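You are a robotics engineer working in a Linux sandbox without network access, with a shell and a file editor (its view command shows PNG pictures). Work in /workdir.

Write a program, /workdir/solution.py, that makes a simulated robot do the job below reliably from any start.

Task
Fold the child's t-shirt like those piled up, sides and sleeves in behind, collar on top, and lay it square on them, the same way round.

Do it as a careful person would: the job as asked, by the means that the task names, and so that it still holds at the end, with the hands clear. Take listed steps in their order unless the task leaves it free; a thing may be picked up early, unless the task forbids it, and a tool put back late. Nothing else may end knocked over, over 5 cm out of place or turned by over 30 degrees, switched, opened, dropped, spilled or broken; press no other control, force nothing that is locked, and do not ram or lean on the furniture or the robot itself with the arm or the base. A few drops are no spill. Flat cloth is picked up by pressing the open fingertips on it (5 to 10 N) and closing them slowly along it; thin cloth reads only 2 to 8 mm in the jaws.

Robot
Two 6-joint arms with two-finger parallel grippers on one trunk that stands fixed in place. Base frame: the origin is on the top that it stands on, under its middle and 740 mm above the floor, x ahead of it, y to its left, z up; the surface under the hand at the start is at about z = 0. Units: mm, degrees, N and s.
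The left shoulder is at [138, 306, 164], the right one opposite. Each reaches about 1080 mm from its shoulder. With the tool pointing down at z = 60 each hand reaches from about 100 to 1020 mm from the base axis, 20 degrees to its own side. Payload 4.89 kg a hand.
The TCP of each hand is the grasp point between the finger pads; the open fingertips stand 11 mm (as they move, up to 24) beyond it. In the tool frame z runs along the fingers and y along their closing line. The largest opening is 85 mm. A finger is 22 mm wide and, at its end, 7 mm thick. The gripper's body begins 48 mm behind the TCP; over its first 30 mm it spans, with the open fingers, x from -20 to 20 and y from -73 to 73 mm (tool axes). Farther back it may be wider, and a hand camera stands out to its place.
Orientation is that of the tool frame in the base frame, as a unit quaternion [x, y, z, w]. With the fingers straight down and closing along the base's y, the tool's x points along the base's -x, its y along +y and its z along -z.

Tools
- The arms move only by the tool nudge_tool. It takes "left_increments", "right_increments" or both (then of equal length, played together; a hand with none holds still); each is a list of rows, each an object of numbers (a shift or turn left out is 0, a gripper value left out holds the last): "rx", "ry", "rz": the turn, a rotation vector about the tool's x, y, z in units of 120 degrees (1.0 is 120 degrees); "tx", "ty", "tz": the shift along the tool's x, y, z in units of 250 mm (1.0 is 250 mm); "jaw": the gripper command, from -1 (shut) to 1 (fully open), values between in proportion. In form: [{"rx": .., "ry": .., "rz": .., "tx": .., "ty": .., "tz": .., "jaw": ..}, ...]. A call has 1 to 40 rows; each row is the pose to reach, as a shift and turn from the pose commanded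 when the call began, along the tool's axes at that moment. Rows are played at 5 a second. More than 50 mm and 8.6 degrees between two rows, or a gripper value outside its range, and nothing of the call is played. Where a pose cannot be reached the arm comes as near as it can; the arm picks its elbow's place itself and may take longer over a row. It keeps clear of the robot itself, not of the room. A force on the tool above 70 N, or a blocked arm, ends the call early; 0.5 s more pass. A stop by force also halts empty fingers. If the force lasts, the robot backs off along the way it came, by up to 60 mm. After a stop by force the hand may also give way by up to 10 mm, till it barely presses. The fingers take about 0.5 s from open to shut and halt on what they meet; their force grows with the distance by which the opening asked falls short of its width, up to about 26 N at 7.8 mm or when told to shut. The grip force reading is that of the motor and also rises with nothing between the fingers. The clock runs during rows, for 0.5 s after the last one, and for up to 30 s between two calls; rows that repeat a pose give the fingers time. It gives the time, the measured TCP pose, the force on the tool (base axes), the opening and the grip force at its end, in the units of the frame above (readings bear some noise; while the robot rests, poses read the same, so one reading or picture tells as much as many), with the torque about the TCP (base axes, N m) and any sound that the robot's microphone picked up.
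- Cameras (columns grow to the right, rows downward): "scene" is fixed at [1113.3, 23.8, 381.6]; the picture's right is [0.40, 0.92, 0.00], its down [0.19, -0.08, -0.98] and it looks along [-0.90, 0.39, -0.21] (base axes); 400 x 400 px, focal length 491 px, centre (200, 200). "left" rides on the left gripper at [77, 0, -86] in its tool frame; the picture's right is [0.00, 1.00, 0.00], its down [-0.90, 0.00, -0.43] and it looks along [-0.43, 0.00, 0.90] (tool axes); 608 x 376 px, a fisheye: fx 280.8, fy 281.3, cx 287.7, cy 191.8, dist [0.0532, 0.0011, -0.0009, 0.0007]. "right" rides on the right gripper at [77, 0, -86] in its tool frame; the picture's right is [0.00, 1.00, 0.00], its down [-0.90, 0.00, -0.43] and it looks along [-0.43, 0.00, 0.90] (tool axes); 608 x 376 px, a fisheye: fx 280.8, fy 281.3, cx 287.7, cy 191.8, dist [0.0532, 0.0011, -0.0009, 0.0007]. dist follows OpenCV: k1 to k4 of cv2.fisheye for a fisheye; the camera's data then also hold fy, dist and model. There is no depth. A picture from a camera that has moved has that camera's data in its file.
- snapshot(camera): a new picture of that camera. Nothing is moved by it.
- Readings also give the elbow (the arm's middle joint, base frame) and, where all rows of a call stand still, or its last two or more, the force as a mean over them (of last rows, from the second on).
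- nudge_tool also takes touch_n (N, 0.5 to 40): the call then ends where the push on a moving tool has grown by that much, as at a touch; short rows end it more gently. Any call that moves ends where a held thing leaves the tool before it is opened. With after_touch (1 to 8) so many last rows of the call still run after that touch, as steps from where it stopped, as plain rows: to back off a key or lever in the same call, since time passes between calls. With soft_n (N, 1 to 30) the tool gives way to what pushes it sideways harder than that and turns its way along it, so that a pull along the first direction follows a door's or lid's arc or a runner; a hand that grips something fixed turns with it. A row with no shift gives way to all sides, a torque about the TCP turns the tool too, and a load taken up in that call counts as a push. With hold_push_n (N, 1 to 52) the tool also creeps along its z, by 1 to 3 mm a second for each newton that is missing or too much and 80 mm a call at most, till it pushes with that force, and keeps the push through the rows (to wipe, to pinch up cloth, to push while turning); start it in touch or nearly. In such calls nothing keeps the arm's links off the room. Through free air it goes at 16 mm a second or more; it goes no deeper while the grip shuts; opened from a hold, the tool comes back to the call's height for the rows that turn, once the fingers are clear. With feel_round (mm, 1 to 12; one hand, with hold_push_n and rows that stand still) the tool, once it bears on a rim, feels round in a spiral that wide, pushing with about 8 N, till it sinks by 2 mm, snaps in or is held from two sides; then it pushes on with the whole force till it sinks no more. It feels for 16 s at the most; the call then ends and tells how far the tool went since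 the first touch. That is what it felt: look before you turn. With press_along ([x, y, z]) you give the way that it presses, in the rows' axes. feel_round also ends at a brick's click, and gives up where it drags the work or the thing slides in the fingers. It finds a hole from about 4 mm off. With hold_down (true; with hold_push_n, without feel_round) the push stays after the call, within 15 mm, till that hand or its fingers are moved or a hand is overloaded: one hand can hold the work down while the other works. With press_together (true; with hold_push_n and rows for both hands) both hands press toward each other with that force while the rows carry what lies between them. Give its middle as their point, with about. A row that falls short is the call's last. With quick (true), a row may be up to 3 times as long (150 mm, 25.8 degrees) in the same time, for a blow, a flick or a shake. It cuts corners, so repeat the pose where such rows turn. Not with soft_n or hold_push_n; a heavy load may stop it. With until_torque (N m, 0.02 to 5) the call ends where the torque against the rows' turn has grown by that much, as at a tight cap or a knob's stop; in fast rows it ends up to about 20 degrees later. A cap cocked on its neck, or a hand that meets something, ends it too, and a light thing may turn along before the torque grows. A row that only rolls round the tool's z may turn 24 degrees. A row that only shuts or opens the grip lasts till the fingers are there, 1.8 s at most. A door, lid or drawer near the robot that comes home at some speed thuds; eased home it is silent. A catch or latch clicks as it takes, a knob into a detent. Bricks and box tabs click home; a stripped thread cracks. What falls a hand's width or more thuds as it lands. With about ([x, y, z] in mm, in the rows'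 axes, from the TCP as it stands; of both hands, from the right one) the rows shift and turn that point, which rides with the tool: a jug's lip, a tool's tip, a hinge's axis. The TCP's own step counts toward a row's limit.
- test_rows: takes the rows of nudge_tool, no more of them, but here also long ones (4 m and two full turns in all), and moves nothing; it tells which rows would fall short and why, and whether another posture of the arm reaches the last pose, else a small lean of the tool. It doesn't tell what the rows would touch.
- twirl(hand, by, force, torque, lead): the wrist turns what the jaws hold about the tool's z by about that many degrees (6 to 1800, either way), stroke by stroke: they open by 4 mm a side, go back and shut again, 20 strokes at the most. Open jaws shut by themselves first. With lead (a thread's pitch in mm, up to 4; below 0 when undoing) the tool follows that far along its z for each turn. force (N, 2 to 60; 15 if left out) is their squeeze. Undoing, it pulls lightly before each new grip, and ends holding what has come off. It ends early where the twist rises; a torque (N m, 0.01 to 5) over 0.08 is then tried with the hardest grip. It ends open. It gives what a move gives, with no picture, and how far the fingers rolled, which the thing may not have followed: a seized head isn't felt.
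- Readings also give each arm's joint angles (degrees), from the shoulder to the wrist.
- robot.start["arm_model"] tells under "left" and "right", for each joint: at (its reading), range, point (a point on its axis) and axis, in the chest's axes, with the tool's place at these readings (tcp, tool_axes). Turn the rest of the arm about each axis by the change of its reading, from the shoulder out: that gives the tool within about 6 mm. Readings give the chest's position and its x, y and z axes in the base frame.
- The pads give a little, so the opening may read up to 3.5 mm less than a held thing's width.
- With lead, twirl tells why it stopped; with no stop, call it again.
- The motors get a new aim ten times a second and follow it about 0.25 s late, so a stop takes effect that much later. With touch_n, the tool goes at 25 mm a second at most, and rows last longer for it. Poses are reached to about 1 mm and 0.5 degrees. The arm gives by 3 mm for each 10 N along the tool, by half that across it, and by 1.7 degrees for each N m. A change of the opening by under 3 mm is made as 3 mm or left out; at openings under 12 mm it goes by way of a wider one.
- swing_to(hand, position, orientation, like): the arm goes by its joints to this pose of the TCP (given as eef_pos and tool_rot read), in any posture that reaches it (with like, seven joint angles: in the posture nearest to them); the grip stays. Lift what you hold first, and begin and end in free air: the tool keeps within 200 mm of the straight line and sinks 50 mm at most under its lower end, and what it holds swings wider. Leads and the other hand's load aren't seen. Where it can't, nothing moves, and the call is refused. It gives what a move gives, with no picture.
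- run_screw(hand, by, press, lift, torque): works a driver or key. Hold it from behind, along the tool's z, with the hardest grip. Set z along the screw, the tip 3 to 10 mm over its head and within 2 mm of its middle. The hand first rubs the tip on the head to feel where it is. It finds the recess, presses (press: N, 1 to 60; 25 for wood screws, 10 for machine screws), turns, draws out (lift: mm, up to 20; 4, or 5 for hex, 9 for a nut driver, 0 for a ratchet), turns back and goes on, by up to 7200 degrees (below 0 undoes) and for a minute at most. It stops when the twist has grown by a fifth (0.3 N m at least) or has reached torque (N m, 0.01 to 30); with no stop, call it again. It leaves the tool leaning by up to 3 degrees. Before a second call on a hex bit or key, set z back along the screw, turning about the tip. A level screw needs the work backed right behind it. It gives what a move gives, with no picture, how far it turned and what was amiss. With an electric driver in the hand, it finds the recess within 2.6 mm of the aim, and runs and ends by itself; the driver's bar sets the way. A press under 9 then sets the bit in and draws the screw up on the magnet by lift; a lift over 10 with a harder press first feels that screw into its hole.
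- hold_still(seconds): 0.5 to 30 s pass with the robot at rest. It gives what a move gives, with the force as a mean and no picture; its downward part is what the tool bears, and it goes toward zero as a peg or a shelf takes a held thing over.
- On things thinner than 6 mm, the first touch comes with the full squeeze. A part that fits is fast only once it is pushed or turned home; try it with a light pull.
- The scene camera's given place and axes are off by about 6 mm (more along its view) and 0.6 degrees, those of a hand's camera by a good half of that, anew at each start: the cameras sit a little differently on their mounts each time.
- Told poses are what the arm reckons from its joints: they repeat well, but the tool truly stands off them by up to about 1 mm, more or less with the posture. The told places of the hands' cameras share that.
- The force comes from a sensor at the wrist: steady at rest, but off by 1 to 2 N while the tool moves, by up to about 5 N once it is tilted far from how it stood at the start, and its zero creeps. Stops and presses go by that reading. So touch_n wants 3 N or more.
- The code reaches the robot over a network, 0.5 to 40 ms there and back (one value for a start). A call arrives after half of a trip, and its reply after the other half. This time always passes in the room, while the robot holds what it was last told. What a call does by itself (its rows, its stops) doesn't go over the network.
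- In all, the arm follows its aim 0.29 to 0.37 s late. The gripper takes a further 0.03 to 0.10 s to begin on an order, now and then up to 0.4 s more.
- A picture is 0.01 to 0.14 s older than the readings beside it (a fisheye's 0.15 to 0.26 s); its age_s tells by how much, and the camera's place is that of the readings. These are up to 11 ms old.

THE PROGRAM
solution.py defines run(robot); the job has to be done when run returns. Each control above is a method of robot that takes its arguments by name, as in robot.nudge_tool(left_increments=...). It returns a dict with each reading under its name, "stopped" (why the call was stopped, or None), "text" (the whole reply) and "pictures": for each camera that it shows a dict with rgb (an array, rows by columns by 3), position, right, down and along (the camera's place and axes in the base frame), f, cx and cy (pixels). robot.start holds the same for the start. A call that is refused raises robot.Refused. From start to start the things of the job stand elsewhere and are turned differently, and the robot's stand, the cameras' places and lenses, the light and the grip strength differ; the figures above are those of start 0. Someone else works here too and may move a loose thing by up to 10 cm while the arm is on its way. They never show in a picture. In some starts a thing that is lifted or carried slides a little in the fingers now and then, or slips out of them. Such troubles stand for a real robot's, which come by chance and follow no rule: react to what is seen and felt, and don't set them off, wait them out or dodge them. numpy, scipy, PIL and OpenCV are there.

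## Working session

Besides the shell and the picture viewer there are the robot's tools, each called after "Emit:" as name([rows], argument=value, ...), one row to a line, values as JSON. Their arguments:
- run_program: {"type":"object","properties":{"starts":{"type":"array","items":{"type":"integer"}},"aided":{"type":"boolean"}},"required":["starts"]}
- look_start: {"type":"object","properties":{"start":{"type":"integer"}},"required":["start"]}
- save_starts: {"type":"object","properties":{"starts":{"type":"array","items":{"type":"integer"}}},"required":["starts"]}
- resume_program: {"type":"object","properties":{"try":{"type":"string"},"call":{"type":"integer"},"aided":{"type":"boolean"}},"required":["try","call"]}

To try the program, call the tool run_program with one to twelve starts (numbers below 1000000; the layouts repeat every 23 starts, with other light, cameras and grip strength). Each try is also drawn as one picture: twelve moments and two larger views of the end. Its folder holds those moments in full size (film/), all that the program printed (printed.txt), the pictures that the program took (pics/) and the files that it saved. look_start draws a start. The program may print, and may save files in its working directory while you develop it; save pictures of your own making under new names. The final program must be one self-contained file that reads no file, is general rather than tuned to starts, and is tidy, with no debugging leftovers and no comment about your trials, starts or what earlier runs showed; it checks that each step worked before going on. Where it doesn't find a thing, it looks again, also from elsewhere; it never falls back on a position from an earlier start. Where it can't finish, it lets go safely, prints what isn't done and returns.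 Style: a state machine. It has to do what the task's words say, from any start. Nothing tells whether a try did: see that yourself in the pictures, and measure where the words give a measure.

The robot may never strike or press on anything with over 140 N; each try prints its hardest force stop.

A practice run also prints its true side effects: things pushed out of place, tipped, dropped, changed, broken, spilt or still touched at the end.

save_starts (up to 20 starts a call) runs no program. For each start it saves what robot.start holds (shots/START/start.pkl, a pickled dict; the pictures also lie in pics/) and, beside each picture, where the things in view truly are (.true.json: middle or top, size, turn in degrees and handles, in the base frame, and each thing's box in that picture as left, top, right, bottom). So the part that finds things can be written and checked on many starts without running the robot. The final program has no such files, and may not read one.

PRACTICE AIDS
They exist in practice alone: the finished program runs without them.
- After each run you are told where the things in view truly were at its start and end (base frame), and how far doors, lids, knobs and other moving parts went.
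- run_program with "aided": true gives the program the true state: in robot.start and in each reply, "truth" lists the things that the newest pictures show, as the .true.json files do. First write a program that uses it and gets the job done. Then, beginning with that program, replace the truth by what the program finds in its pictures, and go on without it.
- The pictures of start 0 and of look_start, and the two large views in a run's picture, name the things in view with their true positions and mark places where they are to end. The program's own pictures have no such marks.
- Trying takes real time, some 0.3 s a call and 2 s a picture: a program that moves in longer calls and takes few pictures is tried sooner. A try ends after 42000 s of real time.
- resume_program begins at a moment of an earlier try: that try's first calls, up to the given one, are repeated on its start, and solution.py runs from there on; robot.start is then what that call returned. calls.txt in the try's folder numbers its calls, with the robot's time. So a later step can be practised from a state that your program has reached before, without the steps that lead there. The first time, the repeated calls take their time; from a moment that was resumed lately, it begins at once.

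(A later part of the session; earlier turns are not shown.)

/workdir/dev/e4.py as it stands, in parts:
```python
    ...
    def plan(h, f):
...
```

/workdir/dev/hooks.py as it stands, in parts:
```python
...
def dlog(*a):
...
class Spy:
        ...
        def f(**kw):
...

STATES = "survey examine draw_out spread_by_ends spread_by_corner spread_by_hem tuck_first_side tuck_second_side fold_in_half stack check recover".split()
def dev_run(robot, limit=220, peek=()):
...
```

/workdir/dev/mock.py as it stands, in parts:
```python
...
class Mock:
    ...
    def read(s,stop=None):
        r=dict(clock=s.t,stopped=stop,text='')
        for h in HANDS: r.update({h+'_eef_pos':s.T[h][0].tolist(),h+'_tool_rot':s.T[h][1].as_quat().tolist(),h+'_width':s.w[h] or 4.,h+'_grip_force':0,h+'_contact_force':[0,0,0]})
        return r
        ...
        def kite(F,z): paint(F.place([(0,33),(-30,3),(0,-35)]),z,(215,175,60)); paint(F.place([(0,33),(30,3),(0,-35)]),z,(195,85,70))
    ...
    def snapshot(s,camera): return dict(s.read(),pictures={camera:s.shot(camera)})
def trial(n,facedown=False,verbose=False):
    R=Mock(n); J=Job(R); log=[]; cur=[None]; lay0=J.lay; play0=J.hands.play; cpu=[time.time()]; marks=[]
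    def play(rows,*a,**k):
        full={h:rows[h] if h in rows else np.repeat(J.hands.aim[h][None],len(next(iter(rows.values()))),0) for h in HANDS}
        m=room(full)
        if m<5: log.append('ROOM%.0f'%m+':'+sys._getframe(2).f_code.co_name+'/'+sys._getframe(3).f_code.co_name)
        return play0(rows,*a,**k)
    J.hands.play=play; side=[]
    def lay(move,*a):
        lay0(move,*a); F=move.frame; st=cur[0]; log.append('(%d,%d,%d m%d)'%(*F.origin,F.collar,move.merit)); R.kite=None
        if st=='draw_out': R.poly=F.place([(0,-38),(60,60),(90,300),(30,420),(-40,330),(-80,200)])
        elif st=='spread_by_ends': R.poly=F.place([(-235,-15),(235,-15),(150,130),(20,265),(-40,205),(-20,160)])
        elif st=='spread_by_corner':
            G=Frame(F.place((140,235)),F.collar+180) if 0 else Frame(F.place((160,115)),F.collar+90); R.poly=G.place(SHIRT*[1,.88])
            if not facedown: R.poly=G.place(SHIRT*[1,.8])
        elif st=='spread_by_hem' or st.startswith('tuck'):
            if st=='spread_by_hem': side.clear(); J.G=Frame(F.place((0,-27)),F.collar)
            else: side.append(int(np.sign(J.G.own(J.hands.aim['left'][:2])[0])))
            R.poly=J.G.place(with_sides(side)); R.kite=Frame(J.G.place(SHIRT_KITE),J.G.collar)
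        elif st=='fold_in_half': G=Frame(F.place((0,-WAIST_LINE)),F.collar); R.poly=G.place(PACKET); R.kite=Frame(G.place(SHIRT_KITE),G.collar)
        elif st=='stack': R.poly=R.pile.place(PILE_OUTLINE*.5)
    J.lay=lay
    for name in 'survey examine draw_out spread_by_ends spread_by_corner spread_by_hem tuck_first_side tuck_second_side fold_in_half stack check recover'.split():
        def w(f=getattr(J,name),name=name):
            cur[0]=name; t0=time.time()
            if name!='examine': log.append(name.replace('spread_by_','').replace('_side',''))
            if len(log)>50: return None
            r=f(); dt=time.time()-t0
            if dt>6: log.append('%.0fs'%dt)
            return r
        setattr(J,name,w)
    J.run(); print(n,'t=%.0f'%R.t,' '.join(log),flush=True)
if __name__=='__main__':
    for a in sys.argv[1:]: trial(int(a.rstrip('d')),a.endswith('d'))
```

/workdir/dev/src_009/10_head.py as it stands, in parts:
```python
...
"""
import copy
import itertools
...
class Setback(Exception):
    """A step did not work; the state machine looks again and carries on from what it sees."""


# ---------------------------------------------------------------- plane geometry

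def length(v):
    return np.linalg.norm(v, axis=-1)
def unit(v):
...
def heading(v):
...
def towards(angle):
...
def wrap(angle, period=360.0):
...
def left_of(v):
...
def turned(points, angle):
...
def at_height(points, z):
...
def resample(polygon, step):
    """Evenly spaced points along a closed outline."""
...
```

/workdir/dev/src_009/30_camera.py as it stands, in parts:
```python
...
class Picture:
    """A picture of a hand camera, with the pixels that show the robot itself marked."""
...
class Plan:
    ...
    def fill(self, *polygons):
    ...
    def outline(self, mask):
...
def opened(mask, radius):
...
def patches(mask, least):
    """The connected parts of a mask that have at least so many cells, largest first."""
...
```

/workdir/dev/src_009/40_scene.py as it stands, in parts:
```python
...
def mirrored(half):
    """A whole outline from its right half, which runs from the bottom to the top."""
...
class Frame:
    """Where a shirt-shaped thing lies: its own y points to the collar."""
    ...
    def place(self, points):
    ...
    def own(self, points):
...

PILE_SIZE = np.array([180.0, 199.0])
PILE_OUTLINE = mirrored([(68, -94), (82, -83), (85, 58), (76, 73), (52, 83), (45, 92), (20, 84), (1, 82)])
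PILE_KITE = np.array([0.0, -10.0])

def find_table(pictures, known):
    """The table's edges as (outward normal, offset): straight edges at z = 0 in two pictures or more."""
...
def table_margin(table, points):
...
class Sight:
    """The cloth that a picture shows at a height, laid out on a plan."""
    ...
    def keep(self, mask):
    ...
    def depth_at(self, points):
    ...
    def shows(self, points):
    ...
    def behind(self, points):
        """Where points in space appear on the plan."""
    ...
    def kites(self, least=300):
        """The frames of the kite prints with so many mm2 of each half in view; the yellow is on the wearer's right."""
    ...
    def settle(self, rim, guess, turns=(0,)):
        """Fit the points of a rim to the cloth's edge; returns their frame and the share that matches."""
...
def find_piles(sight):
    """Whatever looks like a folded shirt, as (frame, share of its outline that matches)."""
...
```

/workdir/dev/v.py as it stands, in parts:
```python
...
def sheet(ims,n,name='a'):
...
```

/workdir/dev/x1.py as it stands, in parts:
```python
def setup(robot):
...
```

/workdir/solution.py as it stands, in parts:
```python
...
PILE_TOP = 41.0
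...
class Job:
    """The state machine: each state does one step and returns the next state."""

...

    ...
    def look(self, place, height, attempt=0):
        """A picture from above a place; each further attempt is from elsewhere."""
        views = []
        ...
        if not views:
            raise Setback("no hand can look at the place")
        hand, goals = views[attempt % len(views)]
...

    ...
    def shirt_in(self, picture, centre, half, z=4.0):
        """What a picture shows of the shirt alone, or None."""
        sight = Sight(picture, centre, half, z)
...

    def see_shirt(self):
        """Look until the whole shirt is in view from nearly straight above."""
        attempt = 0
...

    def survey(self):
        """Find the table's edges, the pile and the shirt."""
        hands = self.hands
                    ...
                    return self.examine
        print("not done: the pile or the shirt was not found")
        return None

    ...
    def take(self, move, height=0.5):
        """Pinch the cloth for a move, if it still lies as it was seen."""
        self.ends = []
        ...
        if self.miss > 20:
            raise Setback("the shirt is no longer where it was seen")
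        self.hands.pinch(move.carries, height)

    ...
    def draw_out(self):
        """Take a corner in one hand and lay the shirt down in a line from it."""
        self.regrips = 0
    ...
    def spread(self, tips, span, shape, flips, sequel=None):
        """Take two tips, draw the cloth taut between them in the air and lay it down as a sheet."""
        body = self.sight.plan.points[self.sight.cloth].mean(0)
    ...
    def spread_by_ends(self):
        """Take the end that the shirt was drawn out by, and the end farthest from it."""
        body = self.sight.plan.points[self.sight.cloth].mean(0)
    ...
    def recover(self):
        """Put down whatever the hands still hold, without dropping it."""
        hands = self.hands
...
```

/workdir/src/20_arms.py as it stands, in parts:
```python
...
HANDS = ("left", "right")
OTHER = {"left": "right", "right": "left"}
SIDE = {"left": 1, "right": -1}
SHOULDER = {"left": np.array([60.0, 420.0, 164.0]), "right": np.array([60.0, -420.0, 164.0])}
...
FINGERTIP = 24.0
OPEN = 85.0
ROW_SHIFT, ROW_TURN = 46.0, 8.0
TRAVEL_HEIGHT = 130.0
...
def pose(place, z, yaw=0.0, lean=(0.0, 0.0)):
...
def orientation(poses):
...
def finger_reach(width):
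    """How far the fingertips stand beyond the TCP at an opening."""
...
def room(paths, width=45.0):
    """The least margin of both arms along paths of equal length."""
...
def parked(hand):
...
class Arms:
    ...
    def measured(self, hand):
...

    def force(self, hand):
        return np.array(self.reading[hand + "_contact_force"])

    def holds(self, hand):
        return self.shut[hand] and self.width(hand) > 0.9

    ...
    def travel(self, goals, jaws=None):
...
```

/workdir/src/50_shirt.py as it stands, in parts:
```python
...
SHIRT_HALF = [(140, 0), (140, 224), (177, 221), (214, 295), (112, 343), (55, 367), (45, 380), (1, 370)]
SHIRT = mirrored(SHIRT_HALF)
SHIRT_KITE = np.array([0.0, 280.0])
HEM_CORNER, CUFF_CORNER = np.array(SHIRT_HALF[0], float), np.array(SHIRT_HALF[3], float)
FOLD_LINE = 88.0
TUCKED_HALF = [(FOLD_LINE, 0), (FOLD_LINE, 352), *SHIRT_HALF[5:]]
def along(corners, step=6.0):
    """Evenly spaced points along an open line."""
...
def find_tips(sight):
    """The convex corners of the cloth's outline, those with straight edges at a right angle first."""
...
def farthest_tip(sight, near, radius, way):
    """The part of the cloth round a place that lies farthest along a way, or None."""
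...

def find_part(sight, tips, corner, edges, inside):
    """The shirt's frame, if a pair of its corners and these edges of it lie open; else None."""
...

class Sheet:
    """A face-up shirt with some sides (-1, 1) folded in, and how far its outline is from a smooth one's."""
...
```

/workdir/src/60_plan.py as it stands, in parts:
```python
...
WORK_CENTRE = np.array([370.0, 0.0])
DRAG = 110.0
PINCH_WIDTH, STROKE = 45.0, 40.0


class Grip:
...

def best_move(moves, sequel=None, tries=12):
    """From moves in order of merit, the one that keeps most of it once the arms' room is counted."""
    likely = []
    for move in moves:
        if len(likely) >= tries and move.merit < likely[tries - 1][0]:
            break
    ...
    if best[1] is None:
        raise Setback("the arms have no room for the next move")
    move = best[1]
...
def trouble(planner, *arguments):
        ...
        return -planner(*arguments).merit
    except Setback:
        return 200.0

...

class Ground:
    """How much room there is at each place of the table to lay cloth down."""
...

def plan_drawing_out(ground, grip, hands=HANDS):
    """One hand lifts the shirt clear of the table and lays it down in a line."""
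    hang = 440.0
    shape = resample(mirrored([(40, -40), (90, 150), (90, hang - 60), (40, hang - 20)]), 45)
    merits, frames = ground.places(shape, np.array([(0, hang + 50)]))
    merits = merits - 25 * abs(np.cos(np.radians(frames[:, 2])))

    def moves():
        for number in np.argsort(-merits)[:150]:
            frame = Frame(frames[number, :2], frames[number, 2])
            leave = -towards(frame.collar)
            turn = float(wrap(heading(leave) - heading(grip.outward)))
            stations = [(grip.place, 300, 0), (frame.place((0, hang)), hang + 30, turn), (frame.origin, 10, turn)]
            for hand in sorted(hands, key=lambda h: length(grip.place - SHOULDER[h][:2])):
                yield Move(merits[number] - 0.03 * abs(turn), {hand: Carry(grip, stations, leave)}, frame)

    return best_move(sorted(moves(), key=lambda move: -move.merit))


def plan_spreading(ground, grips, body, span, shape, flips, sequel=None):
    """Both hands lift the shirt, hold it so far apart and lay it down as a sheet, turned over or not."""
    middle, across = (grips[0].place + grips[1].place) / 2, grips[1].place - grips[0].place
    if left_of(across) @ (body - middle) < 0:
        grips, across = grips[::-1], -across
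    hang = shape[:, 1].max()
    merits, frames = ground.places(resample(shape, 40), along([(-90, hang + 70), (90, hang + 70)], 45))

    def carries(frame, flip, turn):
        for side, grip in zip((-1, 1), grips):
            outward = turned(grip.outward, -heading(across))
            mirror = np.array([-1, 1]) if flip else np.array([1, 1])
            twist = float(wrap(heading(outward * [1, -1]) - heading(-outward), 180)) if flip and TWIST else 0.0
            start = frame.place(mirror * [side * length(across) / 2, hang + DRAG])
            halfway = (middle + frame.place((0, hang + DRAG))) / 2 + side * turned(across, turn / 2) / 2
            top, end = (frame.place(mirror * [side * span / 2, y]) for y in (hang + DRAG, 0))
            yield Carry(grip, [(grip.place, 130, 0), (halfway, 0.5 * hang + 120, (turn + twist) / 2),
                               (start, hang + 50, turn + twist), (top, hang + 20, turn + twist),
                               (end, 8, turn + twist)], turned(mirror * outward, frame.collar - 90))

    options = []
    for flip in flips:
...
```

View /workdir/view/a.png

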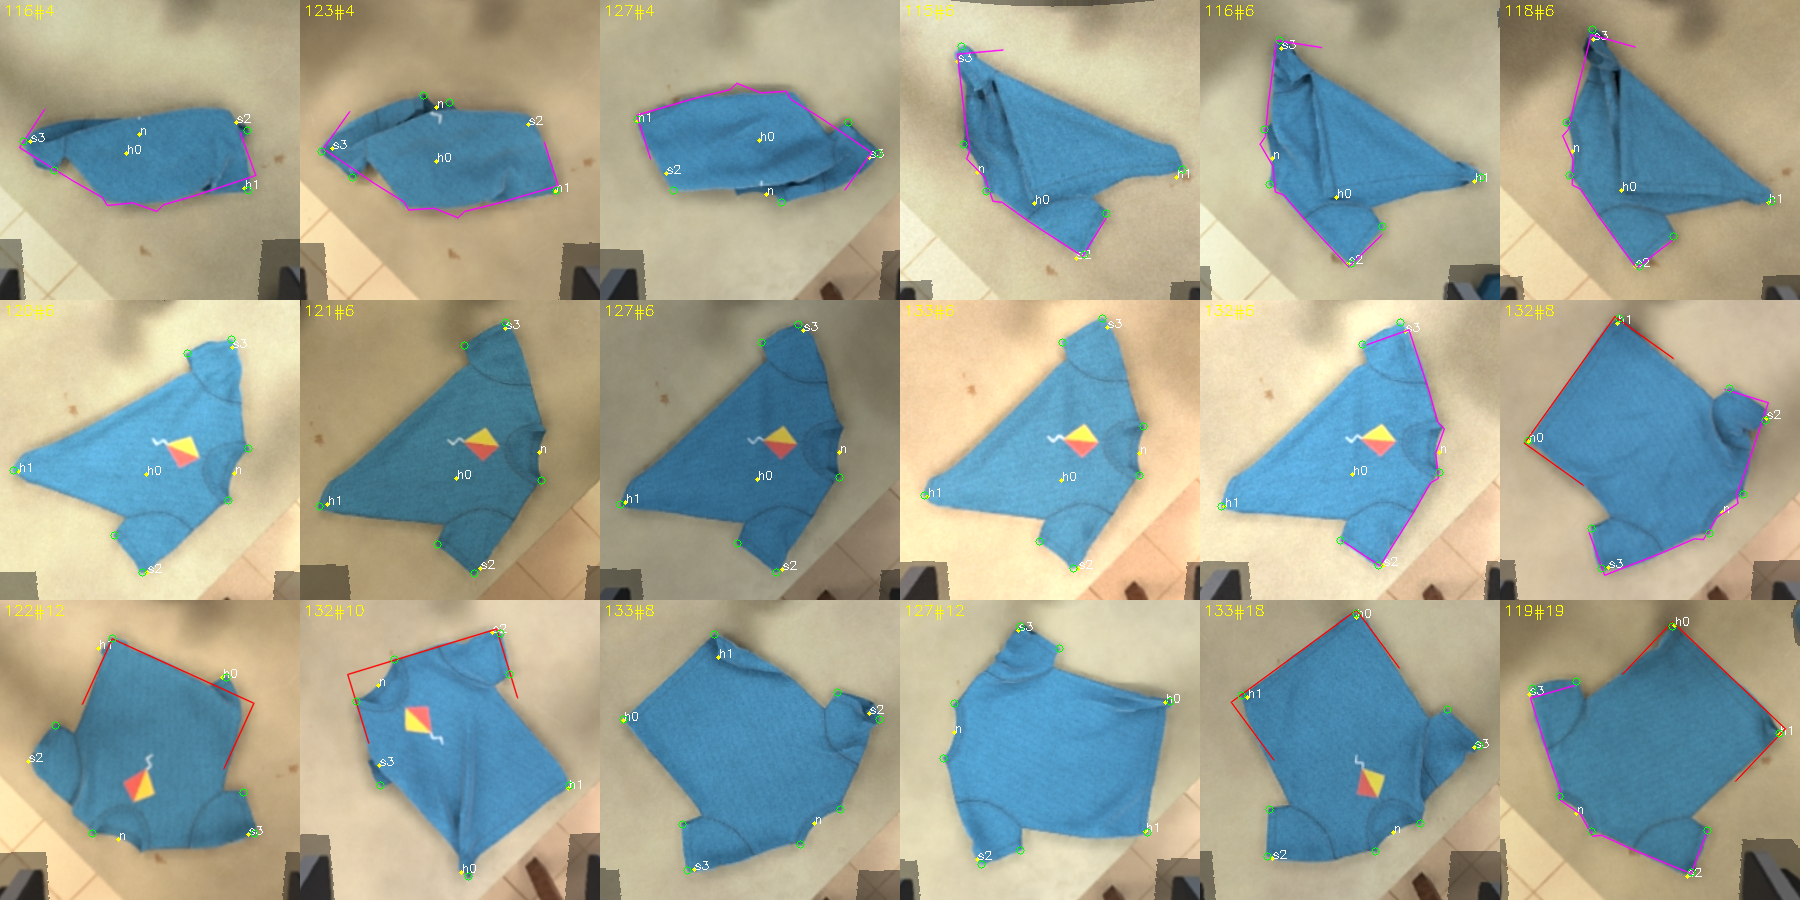

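```bash
cd /workdir; python - <<'E'
p='src/50_shirt.py'; s=open(p).read()
a=s.index('def find_part'); b=s.index('class Sheet')
s=s[:a]+'''def find_hem(sight, tips, kite):
    """The shirt's frame, if its hem and the lower ends of its sides lie open; else None."""
    edges = [along([(side * HEM_CORNER[0], 0), (side * HEM_CORNER[0], 130)]) for side in (-1, 1)]
    edges.append(along([-HEM_CORNER, HEM_CORNER]))
    rim, inside = np.vstack(edges), along([(-100, 40), (-100, 140), (100, 140), (100, 40)], 20)
    found = []
    for first, second in itertools.permutations(tips, 2):
        guess = Frame((first.place + second.place) / 2, heading(second.place - first.place) + 90)
        if 210 < length(second.place - first.place) < 310 and np.median(abs(sight.depth_at(guess.place(rim)))) < 18:
            frame, match = sight.settle(rim, guess)
            least = min(np.mean(abs(sight.depth_at(frame.place(edge))) < 15) for edge in edges)
            agrees = kite is None or length(frame.own(kite.origin) - SHIRT_KITE) < 70
            cornered = np.all(sight.depth_at(frame.place([-HEM_CORNER, HEM_CORNER])) > -35)
            if least > 0.65 and agrees and cornered and np.all(sight.depth_at(frame.place(inside)) > 0):
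                found.append((match, frame))
    return max(found, key=lambda f: f[0])[1] if found else None


def find_cuffs(sight, frame):
    """The outer corners of both sleeves, if they stick out about where a shirt in this frame has them; else None."""
    cuffs = []
    for side in (-1, 1):
        way = unit(frame.place((side, 0.45)) - frame.origin)
        tip = farthest_tip(sight, frame.place(CUFF_CORNER * [side, 1]), 80, way)
        if tip is None or side * frame.own(tip.place)[0] < 165 or sight.depth_at(tip.place + 20 * way) > -12:
            return None
        cuffs.append(tip)
    return cuffs


'''+s[b:]
open(p,'w').write(s)

p='src/60_plan.py'; s=open(p).read()
a=s.index('def plan_drawing_out')
s=s[:a]+'''def plan_drawing_out(ground, grip, hands=HANDS):
    """One hand lifts the shirt clear of the table and lays it down in a line."""
    hang = 440.0
    shape = resample(mirrored([(40, -40), (90, 150), (90, hang - 60), (40, hang - 20)]), 45)
    merits, frames = ground.places(shape, np.array([(0, hang + 50)]))
    merits = merits - 25 * abs(np.cos(np.radians(frames[:, 2])))
    moves = []
    for number in shortlist(merits, frames):
        frame = Frame(frames[number, :2], frames[number, 2])
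        leave = -towards(frame.collar)
        turn = float(wrap(heading(leave) - heading(grip.outward)))
        stations = [(grip.place, 300, 0), (frame.place((0, hang)), hang + 30, turn), (frame.origin, 10, turn)]
        for hand in sorted(hands, key=lambda h: length(grip.place - SHOULDER[h][:2])):
            moves.append(Move(merits[number] - 0.03 * abs(turn), {hand: Carry(grip, stations, leave)}, frame))
    return best_move(moves)


def two_handed(merits, frames, across, turns):
    """Ratings for turning a pair of grips by these angles, as (rating, number, index of the left hand's grip)."""
    options = []
    for left in (0, 1):
        before, after = (towards(heading(across) + turn + 180 * (1 - left))[..., 1] for turn in (0, turns))
        rating = merits - 0.05 * abs(turns) - 200 * (np.maximum(-0.2 - after, 0) + max(-0.5 - before, 0))
        options += [(rating[number], number, left) for number in shortlist(rating, frames)]
    return options


def plan_spreading(ground, grips, body, span, shape, flips, sequel=None):
    """Both hands lift the shirt, hold it so far apart and lay it down as a sheet, turned over or not."""
    middle, across = (grips[0].place + grips[1].place) / 2, grips[1].place - grips[0].place
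    if left_of(across) @ (body - middle) < 0:
        grips, across = grips[::-1], -across
    hang = shape[:, 1].max()
    merits, frames = ground.places(resample(shape, 40), along([(-90, hang + 70), (90, hang + 70)], 45))

    def carry(grip, side, frame, flip, turn):
        mirror = np.array([-1 if flip else 1, 1])
        start = frame.place(mirror * [side * length(across) / 2, hang + DRAG])
        halfway = (middle + frame.place((0, hang + DRAG))) / 2 + side * turned(across, turn / 2) / 2
        top, end = (frame.place(mirror * [side * span / 2, y]) for y in (hang + DRAG, 0))
        stations = [(grip.place, 130, 0), (halfway, 0.5 * hang + 120, turn / 2), (start, hang + 50, turn),
                    (top, hang + 20, turn), (end, 8, turn)]
        return Carry(grip, stations, turned(mirror * turned(grip.outward, -heading(across)), frame.collar - 90))

    moves = []
    for flip in flips:
        turns = wrap(frames[:, 2] - 90 + 180 * flip - heading(across))
        for rating, number, left in two_handed(merits, frames, across, turns):
            frame = Frame(frames[number, :2], frames[number, 2])
            pair = [carry(grip, side, frame, flip, turns[number]) for grip, side in zip(grips, (-1, 1))]
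            moves.append(Move(rating, dict(left=pair[left], right=pair[1 - left]), frame))
    return best_move(moves, sequel)


def plan_tucking(shirt, side):
    """Both hands pinch up the fold line, lift it till the sleeve hangs, and lay the shirt down on the flap."""
    outward, line, pair = shirt.place((side, 0)) - shirt.origin, FOLD_LINE + TUNE["line"] - RIDGE, []
    for y, taut in ((16, -1), (336, 1)):
        top, end = (shirt.place((side * x, y + taut)) for x in (line - TUNE["back"] * TUNE["height"], line + 2))
        pair.append(Carry(Grip(shirt.place((side * line, y)), outward), [(top, TUNE["height"], 0), (end, 9, 0)], outward))
    return best_move(either_way(*pair, shirt), tries=4)


class Packet:
    """A shirt that is folded in half, or will be once it is lifted by pinches so far from its fold."""

    def __init__(self, fold, width, size, bite):
        self.fold, self.width, self.size, self.bite = fold, width, size, bite

    def carries(self, target, floor, stroke=STROKE):
        """The two carries that lay the packet down on a floor with its fold at the target's origin."""
        fold, hang, turn = self.fold, self.size - self.bite, float(wrap(target.collar - self.fold.collar))
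        middle = (fold.place((0, self.size)) + target.place((0, self.size + 30))) / 2
        for side in (-1, 1):
            x = side * (self.width / 2 - 16)
            stations = [(fold.place((x, self.bite + 0.9 * hang)), hang + 25, 0),
                        (middle + turned((x, 0), fold.collar - 90 + turn / 2), floor + hang + 30, turn / 2),
                        (target.place((x + side, self.size + 30)), floor + hang + 15, turn),
                        (target.place((x + side, self.bite - 5)), floor + 15, turn)]
            yield Carry(Grip(fold.place((x, self.bite)), -towards(fold.collar)), stations, -towards(target.collar), stroke)

    def at(self, fold):
        return Packet(fold, self.width, self.size, FOLD_BITE)


def plan_stacking(packet, pile):
    """Both hands lay the packet on the pile; where room is short, with less of a stroke as they leave."""
    target = Frame(pile.place((0, -packet.size / 2)), pile.collar)
    return best_move([move for merit, stroke in ((0, STROKE), (-4, 8))
                      for move in either_way(*packet.carries(target, PILE_TOP, stroke), target, merit)], tries=4)


def plan_readying(ground, packet, pile):
    """Both hands lay the packet on the table, where it can be taken up for the pile."""
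    shape = resample(mirrored([(packet.width / 2 + 15, -35), (packet.width / 2 + 15, packet.size + 15)]), 45)
    merits, frames = ground.places(shape, along([(-70, packet.size + 60), (70, packet.size + 60)], 45))
    merits -= 0.15 * abs(wrap(frames[:, 2] - pile.collar)) + 0.02 * length(frames[:, :2] - packet.fold.origin)
    moves = []
    for rating, number, left in two_handed(merits, frames, towards(packet.fold.collar - 90),
                                           wrap(frames[:, 2] - packet.fold.collar)):
        frame = Frame(frames[number, :2], frames[number, 2])
        pair = list(packet.carries(frame, 0.0))
        moves.append(Move(rating, dict(left=pair[left], right=pair[1 - left]), frame))
    return best_move(moves, lambda fold: trouble(plan_stacking, packet.at(fold), pile), tries=5)

'''
s=s.replace('''def best_move(moves, sequel=None, tries=12):
    """From moves in order of merit, the one that keeps most of it once the arms' room is counted."""
    likely = []
    for move in moves:
''','''def best_move(moves, sequel=None, tries=8):
    """The move that keeps most of its merit once the arms' room, now and for its sequel, is counted."""
    likely = []
    for move in sorted(moves, key=lambda move: -move.merit):
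''')
s=s.replace('raise Setback("the arms have no room for the next move")','raise NoRoom("the arms have no room for the move")')
s=s.replace('''    except Setback:
        return 200.0''','''    except NoRoom:
        return 150.0''')
s=s.replace('''class Ground:''','''def shortlist(merits, frames, each=5):
    """The numbers of the best few frames for each direction, not too close to each other."""
    chosen = []
    for collar in np.unique(frames[:, 2]):
        numbers = np.nonzero((frames[:, 2] == collar) & (merits > merits.max() - 120))[0]
        for _ in range(each):
            if len(numbers):
                chosen.append(numbers[np.argmax(merits[numbers])])
                numbers = numbers[length(frames[numbers, :2] - frames[chosen[-1], :2]) > 45]
    return chosen


class Ground:''')
s=s.replace("DRAG = 110.0\n","DRAG = 110.0\nRIDGE, FOLD_BITE = 22.0, 34.0\nTUNE = dict(height=135.0, back=0.9, line=0.0, z=-1.0, zh=1.0, zs=2.0)\n")
open(p,'w').write(s)
p='src/10_head.py'; s=open(p).read()
s=s.replace('''carries on from what it sees."""
''','''carries on from what it sees."""


class NoRoom(Setback):
    """The arms cannot make a move with the shirt lying as it does."""
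''')
open(p,'w').write(s)
p='src/40_scene.py'; s=open(p).read()
s=s.replace("PILE_SIZE = np.array([180.0, 199.0])\n","PILE_SIZE, PILE_TOP = np.array([180.0, 199.0]), 41.0\n")
open(p,'w').write(s)
E
cat > src/70_hands.py <<'E'
# ---------------------------------------------------------------- handling cloth

def opening_rows(key, outward, widths, heights):
    """Poses that keep the inner fingertip where the shut tips of a key pose are while the jaws change."""
    edge, closing, fingers = orientation(key).as_matrix().T
    closing = closing * np.sign(closing[:2] @ outward)
    return np.array([key + np.r_[fingers * (FINGERTIP - finger_reach(width)) + closing * width / 2
                                 + [0, 0, height + 11 * abs(edge[2])], 0, 0, 0]
                     for width, height in zip(widths, heights)])


class Hands(Arms):
    """The ways in which the hands take cloth, carry it and let it go."""

    def picture(self, hand):
        data = self.robot.snapshot(camera=hand)["pictures"][hand]
        return Picture(data, hand, {h: self.measured(h) for h in HANDS}, {h: self.width(h) for h in HANDS})

    def hover(self, carries):
        goals = {h: parked(h) for h in HANDS}
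        for hand, carry in carries.items():
            goals[hand] = opening_rows(carry.keys[0], carry.grip.outward, [PINCH_WIDTH], [TRAVEL_HEIGHT])[0]
        self.travel(goals, dict.fromkeys(carries, PINCH_WIDTH))

    def pinch(self, carries, height):
        """Press the open fingertips on the cloth at this height, draw them shut along it and lift a little."""
        widths = PINCH_WIDTH * np.array([1, 1, 1, 1, 1, 1, 0.75, 0.5, 0.25, 0, 0, 0, 0, 0])
        heights = height + np.array([88, 48, 18, 5, 0.2, 0, 0, 0, 0, 0, 0.1, 0.2, 0.3, 12])
        rows = {h: opening_rows(c.keys[0], c.grip.outward, widths, heights) for h, c in carries.items()}
        stopped = self.play(rows, dict.fromkeys(carries, widths))
        if stopped:
            raise Setback(stopped)

    def check_grips(self, hands, least=THINNEST):
        for hand in hands:
            if not self.holds(hand, least):
                raise Setback("the %s hand holds too little cloth" % hand)

    def follow(self, carries, first, last=None, **options):
        """Carry the cloth through some of the key poses."""
        stopped = self.move({h: carry.keys[first:last] for h, carry in carries.items()}, **options)
        self.check_grips(carries)
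        return stopped

    def let_go(self, carries):
        """Open, and stroke the pinched ridge flat on the way out."""
        rows = {}
        for hand, carry in carries.items():
            low = opening_rows(self.aim[hand], carry.grip.outward_at(self.aim[hand], carry.keys[0]),
                               [10, 20, 30, 30], [0, 0, 0, 0.2])
            sweep = [low[-1] + np.r_[carry.leave * carry.stroke * part, up, 0, 0, 0]
                     for part, up in ((0.35, 1), (0.7, 3), (0.95, 20), (1, 50))]
            rows[hand] = np.vstack([low, sweep])
        stopped = self.play(rows, dict.fromkeys(carries, [30] * 8))
        if stopped:
            raise Setback(stopped)

E
python - <<'E'
p='/workdir/src/70_hands.py'; s=open(p).read()
s=s.replace('''            low = opening_rows(self.aim[hand], carry.grip.outward_at(self.aim[hand], carry.keys[0]),
                               [10, 20, 30, 30], [0, 0, 0, 0.2])
''','''            low = opening_rows(self.aim[hand], carry.leave, [10, 20, 30, 30], [0, 0, 0, 0.2])
''')
open(p,'w').write(s)
p='/workdir/src/20_arms.py'; s=open(p).read()
s=s.replace('''    def holds(self, hand):
        return self.shut[hand] and self.width(hand) > 0.9''','''    def holds(self, hand, least=THINNEST):
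        return self.shut[hand] and self.width(hand) > least''').replace("OPEN = 85.0","OPEN, THINNEST = 85.0, 0.9")
s=s.replace('''    def force(self, hand):
        return np.array(self.reading[hand + "_contact_force"])

''','')
open(p,'w').write(s)
E
cat > src/80_job.py <<'E'
# ---------------------------------------------------------------- the job

WAIST_LINE = 181.0
MOST_MOVES, MOST_STEPS = 45, 220


class Job:
    """The state machine: each state does one step and returns the next state."""

    def __init__(self, robot):
        self.hands = Hands(robot)
        self.table, self.pile, self.where = [], None, WORK_CENTRE
        self.sight = self.kite = self.tips = self.hem = self.cuffs = self.sheet = self.box = None
        self.tucked, self.halved = [], False
        self.ends, self.history = [], []
        self.failures = collections.Counter()
        self.state, self.missing = self.survey, "the shirt is not folded and on the pile"

    def run(self):
        for _ in range(MOST_STEPS):
            try:
                self.state = self.state()
            except Setback as setback:
                print("%s: %s" % (self.state.__name__, setback))
                self.failures[self.state.__name__] += 3 if isinstance(setback, NoRoom) else 1
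                self.state = self.recover
            if self.state is None:
                break
        print("not done: " + self.missing if self.missing else "done: the shirt lies folded on the pile")

    # ------------------------------------------------------------ looking

    def look(self, place, height, attempt=0):
        """A picture from above a place; each further attempt is from elsewhere."""
        views = []
        for yaw, back in itertools.product((0, -40, 40, -90, 90), (15, 90)):
            for hand in sorted(HANDS, key=lambda h: length(place - SHOULDER[h][:2])):
                goals = {OTHER[hand]: parked(OTHER[hand]),
                         hand: pose(place - back * towards(yaw), height, yaw, 10 * towards(yaw))}
                if len(views) <= attempt and room(goals, OPEN) > ROOMY:
                    views.append((hand, goals))
        if not views:
            raise Setback("no hand can look at the place")
        hand, goals = views[attempt % len(views)]
        self.hands.travel(goals, {hand: OPEN})
        return self.hands.picture(hand)

    def follow_pile(self, picture, least_shift):
        """Take the pile's place from a picture if that shows it well; returns whether it does."""
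        for frame, match in find_piles(Sight(picture, self.pile.origin, 260, PILE_TOP - 5)):
            shift = length(frame.origin - self.pile.origin)
            if match > 0.7 and shift < 140:
                if shift >= least_shift:
                    self.pile = frame
                return True
        return False

    def pile_mask(self, sight):
        box = self.pile.place(mirrored([PILE_SIZE / [2, -2] + [6, -4], PILE_SIZE / 2 + [6, 2]]))
        corners = sight.behind(np.vstack([at_height(box, 0.0), at_height(box, PILE_TOP)]))
        return sight.plan.fill(cv2.convexHull(corners.astype(np.float32))[:, 0])

    def shirt_in(self, picture, centre, half, z=5.0):
        """What a picture shows of the shirt alone, or None."""
        sight = Sight(picture, centre, half, z)
        on_table = table_margin(self.table, sight.plan.points) > -60
        parts = patches(opened(sight.cloth & on_table & ~self.pile_mask(sight), 1), 1000)
        if not parts:
            return None
        sight.keep(parts[0])
        return sight

    def see_shirt(self):
        """Look until the whole shirt is in view from nearly straight above."""
        attempt = 0
        for _ in range(7):
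            picture = self.look(self.where, 480, attempt)
            self.follow_pile(picture, 15)
            sight = self.shirt_in(picture, self.where, 420)
            if sight:
                rim = sight.plan.outline(sight.cloth)
                centre = (rim.min(0) + rim.max(0)) / 2
                shift, self.where = length(centre - self.where), centre
                if shift < 110 and np.mean(~sight.shows(rim)) <= 0.01 + 0.03 * attempt:
                    return sight
            if not sight or shift < 50:
                attempt += 1
        return None

    def survey(self):
        """Find the table's edges, the pile and the shirt."""
        hands = self.hands
        pictures = []
        for yaw in (0, 45, -30):
            goals = {h: pose((330, 230 * SIDE[h]), 520, yaw * SIDE[h], 8 * towards(yaw * SIDE[h])) for h in HANDS}
            if not pictures and hands.reading is hands.robot.start:
                widths = {h: hands.width(h) for h in HANDS}
                pictures += [Picture(hands.reading["pictures"][h], h, hands.aim, widths) for h in HANDS]
            hands.travel(goals, dict.fromkeys(HANDS, OPEN))
            pictures += [hands.picture(h) for h in HANDS]
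            piles = [pile for p in pictures for pile in find_piles(Sight(p, (450, 0), 800, PILE_TOP - 5))]
            if piles:
                self.pile = max(piles, key=lambda pile: pile[1])[0]
                self.table = find_table(pictures, np.array([SHOULDER[h][:2] for h in HANDS] + [self.pile.origin]))
                sights = [s for s in (self.shirt_in(p, (450, 0), 800, 30.0) for p in pictures[-2:]) if s]
                if sights:
                    sight = max(sights, key=lambda s: s.cloth.sum())
                    self.where = sight.plan.points[sight.cloth].mean(0)
                    return self.examine
        self.missing = "the pile or the shirt was not found"
        return None

    def examine(self):
        """Look at the shirt and choose the most advanced step that it is ready for."""
        if len(self.history) >= MOST_MOVES:
            return None
        self.sight = self.see_shirt()
        if self.sight is None:
            return self.survey
        self.kite = next(iter(self.sight.kites()), None)
        for step in itertools.chain(self.folding_steps(), self.spreading_steps()):
            if self.failures[step.__name__] < 3 and self.history[-2:] != [step.__name__] * 2:
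                return step
        return self.draw_out

    def folding_steps(self):
        if self.kite and self.halved:
            self.box = Box(self.sight, self.kite)
            if self.box.is_neat():
                yield from (self.stack, self.turn_packet)
        elif self.kite:
            self.sheet = Sheet(self.sight, self.kite, self.tucked)
            if self.sheet.is_smooth():
                yield self.tuck_side if len(self.tucked) < 2 else self.fold_in_half

    def spreading_steps(self):
        sight, self.tucked, self.halved = self.sight, [], False
        self.tips = find_tips(sight)
        self.hem = find_hem(sight, self.tips, self.kite)
        frame = Frame(self.kite.place(-SHIRT_KITE), self.kite.collar) if self.kite else self.hem
        self.cuffs = frame and find_cuffs(sight, frame)
        if self.hem and self.kite:
            yield self.spread_by_hem
        if self.cuffs:
            yield self.spread_by_cuffs
        if self.hem:
            yield self.spread_by_hem
        if len(self.ends) == 1:
            yield self.spread_by_ends
        if len(self.ends) == 2:
            yield self.spread_by_corner

    # ------------------------------------------------------------ taking hold and laying down

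    def take(self, move, height=None, least=THINNEST):
        """Pinch the cloth for a move, if it still lies as it was seen."""
        height = TUNE["z"] if height is None else height
        self.hands.hover(move.carries)
        hand, carry = next(iter(move.carries.items()))
        near = Sight(self.hands.picture(hand), carry.grip.place, 180, self.sight.z)
        rim = self.sight.plan.outline(self.sight.cloth)
        rim = rim[(length(rim - carry.grip.place) < 80) & near.shows(rim)]
        self.miss = np.percentile(abs(near.depth_at(rim)), 70) if len(rim) > 10 else 0
        if self.miss > 20:
            self.ends = []
            raise Setback("the shirt is no longer where it was seen")
        self.hands.pinch(move.carries, height - 0.7 * self.failures[self.state.__name__])
        self.hands.check_grips(move.carries, least)
        self.ends = []
        self.history.append(self.state.__name__)

    def lay(self, move, first, shift, middle):
        """Go through the last key poses of a move and let go; the cloth's middle is so far from the hands."""
        self.where = move.frame.place((0, middle))
        self.hands.follow(move.carries, first, shift=shift)
        self.ends = [self.hands.aim[hand][:2] for hand in move.carries]
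        self.hands.let_go(move.carries)
        self.failures.clear()
        if max(length(carry.keys[-1, 4:]) for carry in move.carries.values()) > 15:
            self.hands.move({hand: carry.keys[-2:-1] for hand, carry in move.carries.items()})

    def ground(self):
        return Ground(self.table, self.pile)

    def body(self):
        return self.sight.plan.points[self.sight.cloth].mean(0)

    # ------------------------------------------------------------ spreading the shirt out

    def draw_out(self):
        """Take a corner in one hand and lay the shirt down in a line from it."""
        tip = self.tips[self.failures["draw_out"] // 2 % len(self.tips)]
        move = plan_drawing_out(self.ground(), Grip.at_tip(tip))
        self.take(move)
        self.hands.follow(move.carries, 1, -1)
        self.lay(move, -1, 40, 190)
        return self.examine

    def spread(self, tips, span, shape, flips, sequel=None):
        """Take two tips, draw the cloth taut between them in the air and lay it down as a sheet."""
        move = plan_spreading(self.ground(), [Grip.at_tip(tip) for tip in tips], self.body(), span, shape, flips, sequel)
        self.take(move)
        self.hands.follow(move.carries, 1, -2)
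        left, right = (move.carries[hand] for hand in HANDS)
        across = unit(left.keys[-1, :2] - right.keys[-1, :2])
        for carry in (left, right):
            carry.keys[-2, 2] = carry.keys[-3, 2]
        if self.hands.follow(move.carries, -2, -1, shift=10, touch_n=3):
            spare = span - length(self.hands.aim["left"][:2] - self.hands.aim["right"][:2]) + 8
            left.keys[-2:, :2] -= across * spare / 2
            right.keys[-2:, :2] += across * spare / 2
        for carry in (left, right):
            carry.keys[-2, 2] -= 30
        self.lay(move, -2, 35, (shape[:, 1].min() + shape[:, 1].max()) / 2)
        return self.examine

    def spread_by_ends(self):
        """Take the end that the shirt was drawn out by, and the end farthest from it."""
        held = farthest_tip(self.sight, self.ends[0], 80, unit(self.ends[0] - self.body()))
        if held is None:
            return self.draw_out
        far = max(self.tips, key=lambda tip: length(tip.place - held.place) - 5 * tip.flaw)
        span = max(length(far.place - held.place) - 20, 400)
        return self.spread([held, far], span, mirrored([(span / 2 + 30, -25), (140, 260)]), (False, True))

    def spread_by_corner(self):
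        """Take a corner that has come to lie open, and the farther of the ends that were held last."""
        first, second = self.ends
        free = [tip for tip in self.tips if abs(left_of(unit(second - first)) @ (tip.place - first)) > 110]
        if not free:
            return self.draw_out
        if length(free[0].place - first) < length(free[0].place - second):
            first, second = second, first
        held = farthest_tip(self.sight, first, 80, unit(first - second))
        if held is None:
            return self.draw_out
        self.cuffs = [held, free[0]]
        return self.spread_by_cuffs()

    def spread_by_cuffs(self):
        """Take both sleeves and let the body fall open below them; turn it over unless its front is up."""
        span = length(self.cuffs[0].place - self.cuffs[1].place)
        shape = mirrored([(60, -75), (span / 2 + 10, -20), (span / 2 + 10, 60), (150, 90), (150, 300)])
        return self.spread(self.cuffs, span, shape, (self.kite is None,))

    def spread_by_hem(self):
        """Take both corners of the hem and lay the shirt out flat, where the arms have room to fold it."""
        tips = []
        for side in (-1, 1):
            way = self.hem.place(unit([side, -1])) - self.hem.origin
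            tips.append(farthest_tip(self.sight, self.hem.place(side * HEM_CORNER), 70, way))
            tips[-1].outward = way
        face_down = self.kite is None and self.hem.own(self.sight.plan.points[self.sight.cloth])[:, 1].max() > 325

        def sequel(frame):
            shirt = Frame(frame.place((0, -27)), frame.collar)
            waist = Frame(shirt.place((0, WAIST_LINE)), shirt.collar)
            halving = either_way(*Packet(waist, 2 * FOLD_LINE, PILE_SIZE[1], RIDGE).carries(waist, 0.0))
            return 0.7 * (sum(trouble(plan_tucking, shirt, side) for side in (-1, 1)) + trouble(best_move, halving))

        return self.spread(tips, length(tips[0].place - tips[1].place) - 25, SHIRT - [0, 27], (face_down,), sequel)

    # ------------------------------------------------------------ folding

    def tuck_side(self):
        """Fold one side and its sleeve in behind."""
        side = -self.tucked[0] if self.tucked else 1
        move = plan_tucking(self.sheet.frame, side)
        self.take(move, least=2.2)
        self.hands.follow(move.carries, 1, 2, shift=30)
        self.lay(move, 2, 25, 190)
        self.tucked.append(side)
        return self.examine

    def carry(self, packet, move, height):
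        self.take(move, height, 4.0)
        self.hands.follow(move.carries, 1, -1, shift=35)
        self.lay(move, -1, 25, packet.size / 2)
        self.halved, self.ends = True, []

    def fold_in_half(self):
        """Lift the strip by its waist and lay it down with the hem half below."""
        strip = Box(self.sight, self.kite)
        line = strip.length - (SHIRT[:, 1].max() - WAIST_LINE)
        packet = Packet(Frame(strip.frame.place((0, line)), strip.frame.collar), strip.width, strip.length - line, RIDGE)
        self.carry(packet, plan_readying(self.ground(), packet, self.pile), TUNE["zh"])
        return self.examine

    def turn_packet(self):
        """Lay the folded shirt down afresh, so that the arms have room to take it to the pile."""
        packet = Packet(self.box.frame, self.box.width, self.box.length, FOLD_BITE)
        self.carry(packet, plan_readying(self.ground(), packet, self.pile), TUNE["zs"])
        return self.examine

    def stack(self):
        """Measure the pile from above and lay the folded shirt on it."""
        if not any(self.follow_pile(self.look(self.pile.origin, 330, attempt), 0) for attempt in range(3)):
            return self.survey
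        packet = Packet(self.box.frame, self.box.width, self.box.length, FOLD_BITE)
        self.carry(packet, plan_stacking(packet, self.pile), TUNE["zs"])
        return self.check

    def check(self):
        self.look(self.pile.origin, 330)
        self.hands.travel({h: parked(h) for h in HANDS})
        self.missing = None
        return None

    # ------------------------------------------------------------ after a setback

    def recover(self):
        """Put down whatever the hands still hold, without dropping it."""
        hands = self.hands
        holding = [h for h in HANDS if hands.holds(h) and hands.aim[h][2] > 90]
        opening = [h for h in HANDS if h not in holding[:1] and (hands.shut[h] or hands.aim[h][2] < 90)]
        if opening:
            self.where = np.mean([hands.aim[h][:2] for h in opening], 0)
            hands.play({h: hands.aim[h] + np.outer([1, 2, 3, 25, 50], [0, 0, 1, 0, 0, 0]) for h in opening},
                       dict.fromkeys(opening, PINCH_WIDTH))
        if holding:
            hand, now = holding[0], hands.aim[holding[0]]
            hands.travel({OTHER[hand]: parked(OTHER[hand])})
            move = plan_drawing_out(self.ground(), Grip(now[:2], towards(now[3] + 90)), [hand])
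            move.carries[hand].keys[1, 2] = max(now[2], 400)
            hands.follow(move.carries, 1, -1)
            self.lay(move, -1, 40, 190)
        return self.examine


def run(robot):
    Job(robot).run()
E
sed -i 's/^import copy$/import collections\nimport copy/' src/10_head.py
cat > dev/hooks_tail.py <<'E'
E
python - <<'E'
p='/workdir/dev/hooks.py'; s=open(p).read()
a=s.index('STATES = ')
s=s[:a]+'''STATES = "survey examine draw_out spread_by_ends spread_by_corner spread_by_cuffs spread_by_hem tuck_side fold_in_half turn_packet stack check lift_off recover".split()
def dev_run(robot, limit=220, peek=(), setup=None):
    import functools
    robot = Spy(robot); J = Job(robot); trail = []
    for name in STATES:
        if not hasattr(J, name): continue
        def wrapped(f, name):
            @functools.wraps(f)
            def w():
                if robot.last["clock"] > limit and name not in ("examine", "check", "stack"): trail.append("TIMEOUT"); return None
                STATE[0] = name; dlog("== " + name); t0 = time.process_time()
                if name != "examine": trail.append(name.replace("spread_by_", "").replace("_side", ""))
                try: r = f()
                except Setback as e: dlog("SETBACK", e); raise
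                if name == "survey": dlog("pile", J.pile and (J.pile.origin.round(), round(J.pile.collar)), [(round(heading(n)), o) for n, o in J.table], J.where)
                dlog("cpu %.1f" % (time.process_time() - t0))
                return r
            return w
        setattr(J, name, wrapped(getattr(J, name), name))
    J.state = J.survey
    take0, lay0 = J.take, J.lay
    def take(move, *a, **k):
        dlog("move", round(move.merit), move.frame.origin.round(), round(move.frame.collar), {h: (c.grip.place.round().tolist(), c.keys[0, 3:].round().tolist(), c.keys[-1].round().tolist(), c.stroke) for h, c in move.carries.items()})
        try: take0(move, *a, **k)
        finally: dlog("miss", getattr(J, "miss", None))
    def lay(move, *a, **k):
        if STATE[0] in peek: robot.snapshot(camera="scene")
        lay0(move, *a, **k)
    J.take, J.lay = take, lay
    for cls in (Sheet, Box):
        def init(s, *a, f=cls.__init__):
            f(s, *a); dlog(type(s).__name__, {k: np.round(v, 0).tolist() if k != "frame" else (v.origin.round().tolist(), round(v.collar, 1)) for k, v in vars(s).items() if k != "sleeves_out"}, getattr(s, "sleeves_out", ""))
        cls.__init__ = init
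    if setup: setup(J)
    try: J.run()
    except Exception: dlog(traceback.format_exc()); print(traceback.format_exc()[-400:])
    robot.snapshot(camera="scene")
    print(" ".join(trail), "t=%.0f" % robot.last["clock"])
'''
open(p,'w').write(s)
p='/workdir/dev/mock.py'; s=open(p).read()
a=s.index('def trial(')
s=s[:a]+'''def trial(n,facedown=False,verbose=False):
    import functools
    R=Mock(n); J=Job(R); log=[]; cur=[None]; lay0=J.lay; play0=J.hands.play
    def play(rows,*a,**k):
        full={h:rows[h] if h in rows else np.repeat(J.hands.aim[h][None],len(next(iter(rows.values()))),0) for h in HANDS}
        m=room(full)
        if m<5: log.append('ROOM%.0f'%m+':'+sys._getframe(2).f_code.co_name+'/'+sys._getframe(3).f_code.co_name)
        return play0(rows,*a,**k)
    J.hands.play=play; side=[]; up=[not facedown]
    def lay(move,*a):
        lay0(move,*a); F=move.frame; st=cur[0]; log.append('(%d,%d,%d m%d l%d)'%(*F.origin,F.collar,move.merit,max(length(c.keys[:,4:]).max() for c in move.carries.values()))); R.kite=None
        if st=='draw_out': R.poly=F.place([(0,-38),(60,60),(90,300),(30,420),(-40,330),(-80,200)])
        elif st=='spread_by_ends':
            sg=-1 if facedown else 1
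            G=Frame(F.place((sg*-108,-90)),F.collar+sg*-50); P=np.vstack([SHIRT[:14]])*[sg,1]
            a,b=P[0],P[12]; G0=Frame((a+b)/2,heading(b-a)+90); Q=G0.own(P); Q[:,1]*=np.sign(Q[:,1].mean()); R.poly=F.place(Q[:13]-[0,15])
        elif st in('spread_by_corner','spread_by_cuffs'):
            G=Frame(F.place((0,280)),F.collar+180); R.poly=G.place(np.minimum(SHIRT,[999,335])); R.kite=Frame(G.place(SHIRT_KITE),G.collar)
        elif st=='spread_by_hem' or st.startswith('tuck'):
            if st=='spread_by_hem': side.clear(); J.G=Frame(F.place((0,-27)),F.collar)
            else: side.append(int(np.sign(J.G.own(J.ends[0])[0])))
            r,l=(np.array(TUCKED_HALF if s in side else SHIRT_HALF,float) for s in(1,-1))
            R.poly=J.G.place(np.vstack([r,l[::-1]*[-1,1]])); R.kite=Frame(J.G.place(SHIRT_KITE),J.G.collar)
        elif st in('fold_in_half','turn_packet','stack'):
            G=Frame(F.place((0,-WAIST_LINE)),F.collar); R.poly=G.place(np.maximum(mirrored(TUCKED_HALF),[-999,WAIST_LINE])); R.kite=Frame(G.place(SHIRT_KITE),G.collar)
    J.lay=lay
    for name in 'survey examine draw_out spread_by_ends spread_by_corner spread_by_cuffs spread_by_hem tuck_side fold_in_half turn_packet stack check recover'.split():
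        def wr(f,name):
          @functools.wraps(f)
          def w():
            cur[0]=name; t0=time.time()
            if name!='examine': log.append(name.replace('spread_by_','').replace('_side',''))
            if len(log)>50: return None
            r=f(); dt=time.time()-t0
            if dt>6: log.append('%.0fs'%dt)
            return r
          return w
        setattr(J,name,wr(getattr(J,name),name))
    J.state=J.survey
    J.run(); print(n,'t=%.0f'%R.t,' '.join(log),flush=True)
if __name__=='__main__':
    for a in sys.argv[1:]: trial(int(a.rstrip('d')),a.endswith('d'))
'''
s=s.replace("h+'_width':s.w[h] or 4.","h+'_width':s.w[h] or 5.")
open(p,'w').write(s)
E
cd dev; export OMP_NUM_THREADS=1 OPENBLAS_NUM_THREADS=1; (timeout 500 python mock.py 0 11 17 > m1.txt 2>&1 & timeout 500 python mock.py 5d 13d 6 > m2.txt 2>&1; wait); cat m1.txt m2.txt
```

```text
done: the shirt lies folded on the pile
0 t=164 survey draw_out (350,-175,90 m46 l0) ends (300,75,-45 m46 l0) corner cuffs (250,100,-30 m42 l0) hem (425,-100,120 m39 l0) tuck (438,-123,120 m0 l0) tuck (438,-123,119 m0 l0) fold_in_half (425,-50,135 m36 l2) stack (775,216,131 m-8 l14) check
not done: the shirt is not folded and on the pile
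11 t=418 survey draw_out (150,50,-75 m-1 l6) ends (275,-25,30 m-10 l15) corner cuffs (250,-50,30 m9 l0) cuffs (250,-50,30 m11 l0) cuffs (250,-50,30 m11 l0) corner cuffs (450,100,-150 m-18 l33) corner cuffs (250,-50,30 m-7 l11) cuffs (250,-50,30 m11 l0) cuffs (250,-50,30 m11 l0) corner cuffs (450,100,-150 m-18 l33) corner cuffs (250,-50,30 m-7 l11) cuffs (250,-50,30 m11 l0) cuffs (250,-50,30 m11 l0) corner cuffs (450,100,-150 m-18 l33) corner cuffs (250,-50,30 m-7 l11) cuffs (250,-50,30 m11 l0) cuffs (250,-50,30 m11 l0) corner cuffs (450,100,-150 m-18 l33) corner cuffs (250,-50,30 m-7 l11) cuffs (250,-50,30 m11 l0) cuffs
done: the shirt lies folded on the pile
17 t=167 survey draw_out (350,175,-90 m45 l0) ends (275,-75,30 m45 l0) corner cuffs (250,50,-30 m46 l0) hem (425,-175,120 m41 l0) tuck (438,-198,120 m0 l0) tuck (438,-198,119 m0 l0) fold_in_half (425,-75,120 m-1 l0) 25s stack (199,-555,36 m-37 l41) check
done: the shirt lies folded on the pile
5 t=164 survey draw_out (325,175,-90 m43 l0) ends (300,-75,45 m43 l6) corner cuffs (225,25,-30 m41 l2) hem (500,-100,165 m42 l0) tuck (526,-106,165 m0 l0) tuck (526,-106,164 m0 l0) fold_in_half (400,-75,120 m11 l0) 13s stack ROOM-5:travel/hover (249,-565,40 m-21 l40) check
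spread_by_corner: the shirt is no longer where it was seen
spread_by_corner: the shirt is no longer where it was seen
spread_by_corner: the shirt is no longer where it was seen
spread_by_corner: the shirt is no longer where it was seen
spread_by_corner: the shirt is no longer where it was seen
not done: the shirt is not folded and on the pile
13 t=383 survey draw_out (150,75,-75 m4 l2) ends (475,150,-135 m-17 l20) corner cuffs (475,75,-150 m-15 l17) corner cuffs recover draw_out (150,75,-75 m4 l2) ends (475,150,-135 m-17 l20) corner cuffs (475,75,-150 m-15 l17) corner cuffs recover draw_out (150,75,-75 m4 l2) ends (475,150,-135 m-17 l20) corner cuffs (475,75,-150 m-15 l17) corner cuffs recover draw_out (150,75,-75 m4 l2) ends (475,150,-135 m-17 l20) corner cuffs (475,75,-150 m-15 l17) corner cuffs recover draw_out (150,75,-75 m4 l2) ends (475,150,-135 m-17 l20) corner cuffs (475,75,-150 m-15 l17) corner cuffs recover
done: the shirt lies folded on the pile
6 t=171 survey draw_out (325,150,-90 m41 l0) ends (300,-125,45 m40 l0) corner cuffs (250,-175,15 m34 l0) hem (475,-125,165 m38 l0) tuck (501,-132,164 m0 l0) tuck (501,-131,165 m0 l0) fold_in_half (375,-100,105 m-12 l2) 12s stack ROOM5:follow/lay ROOM-3:lay/lay (317,-701,41 m-45 l54) check
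```

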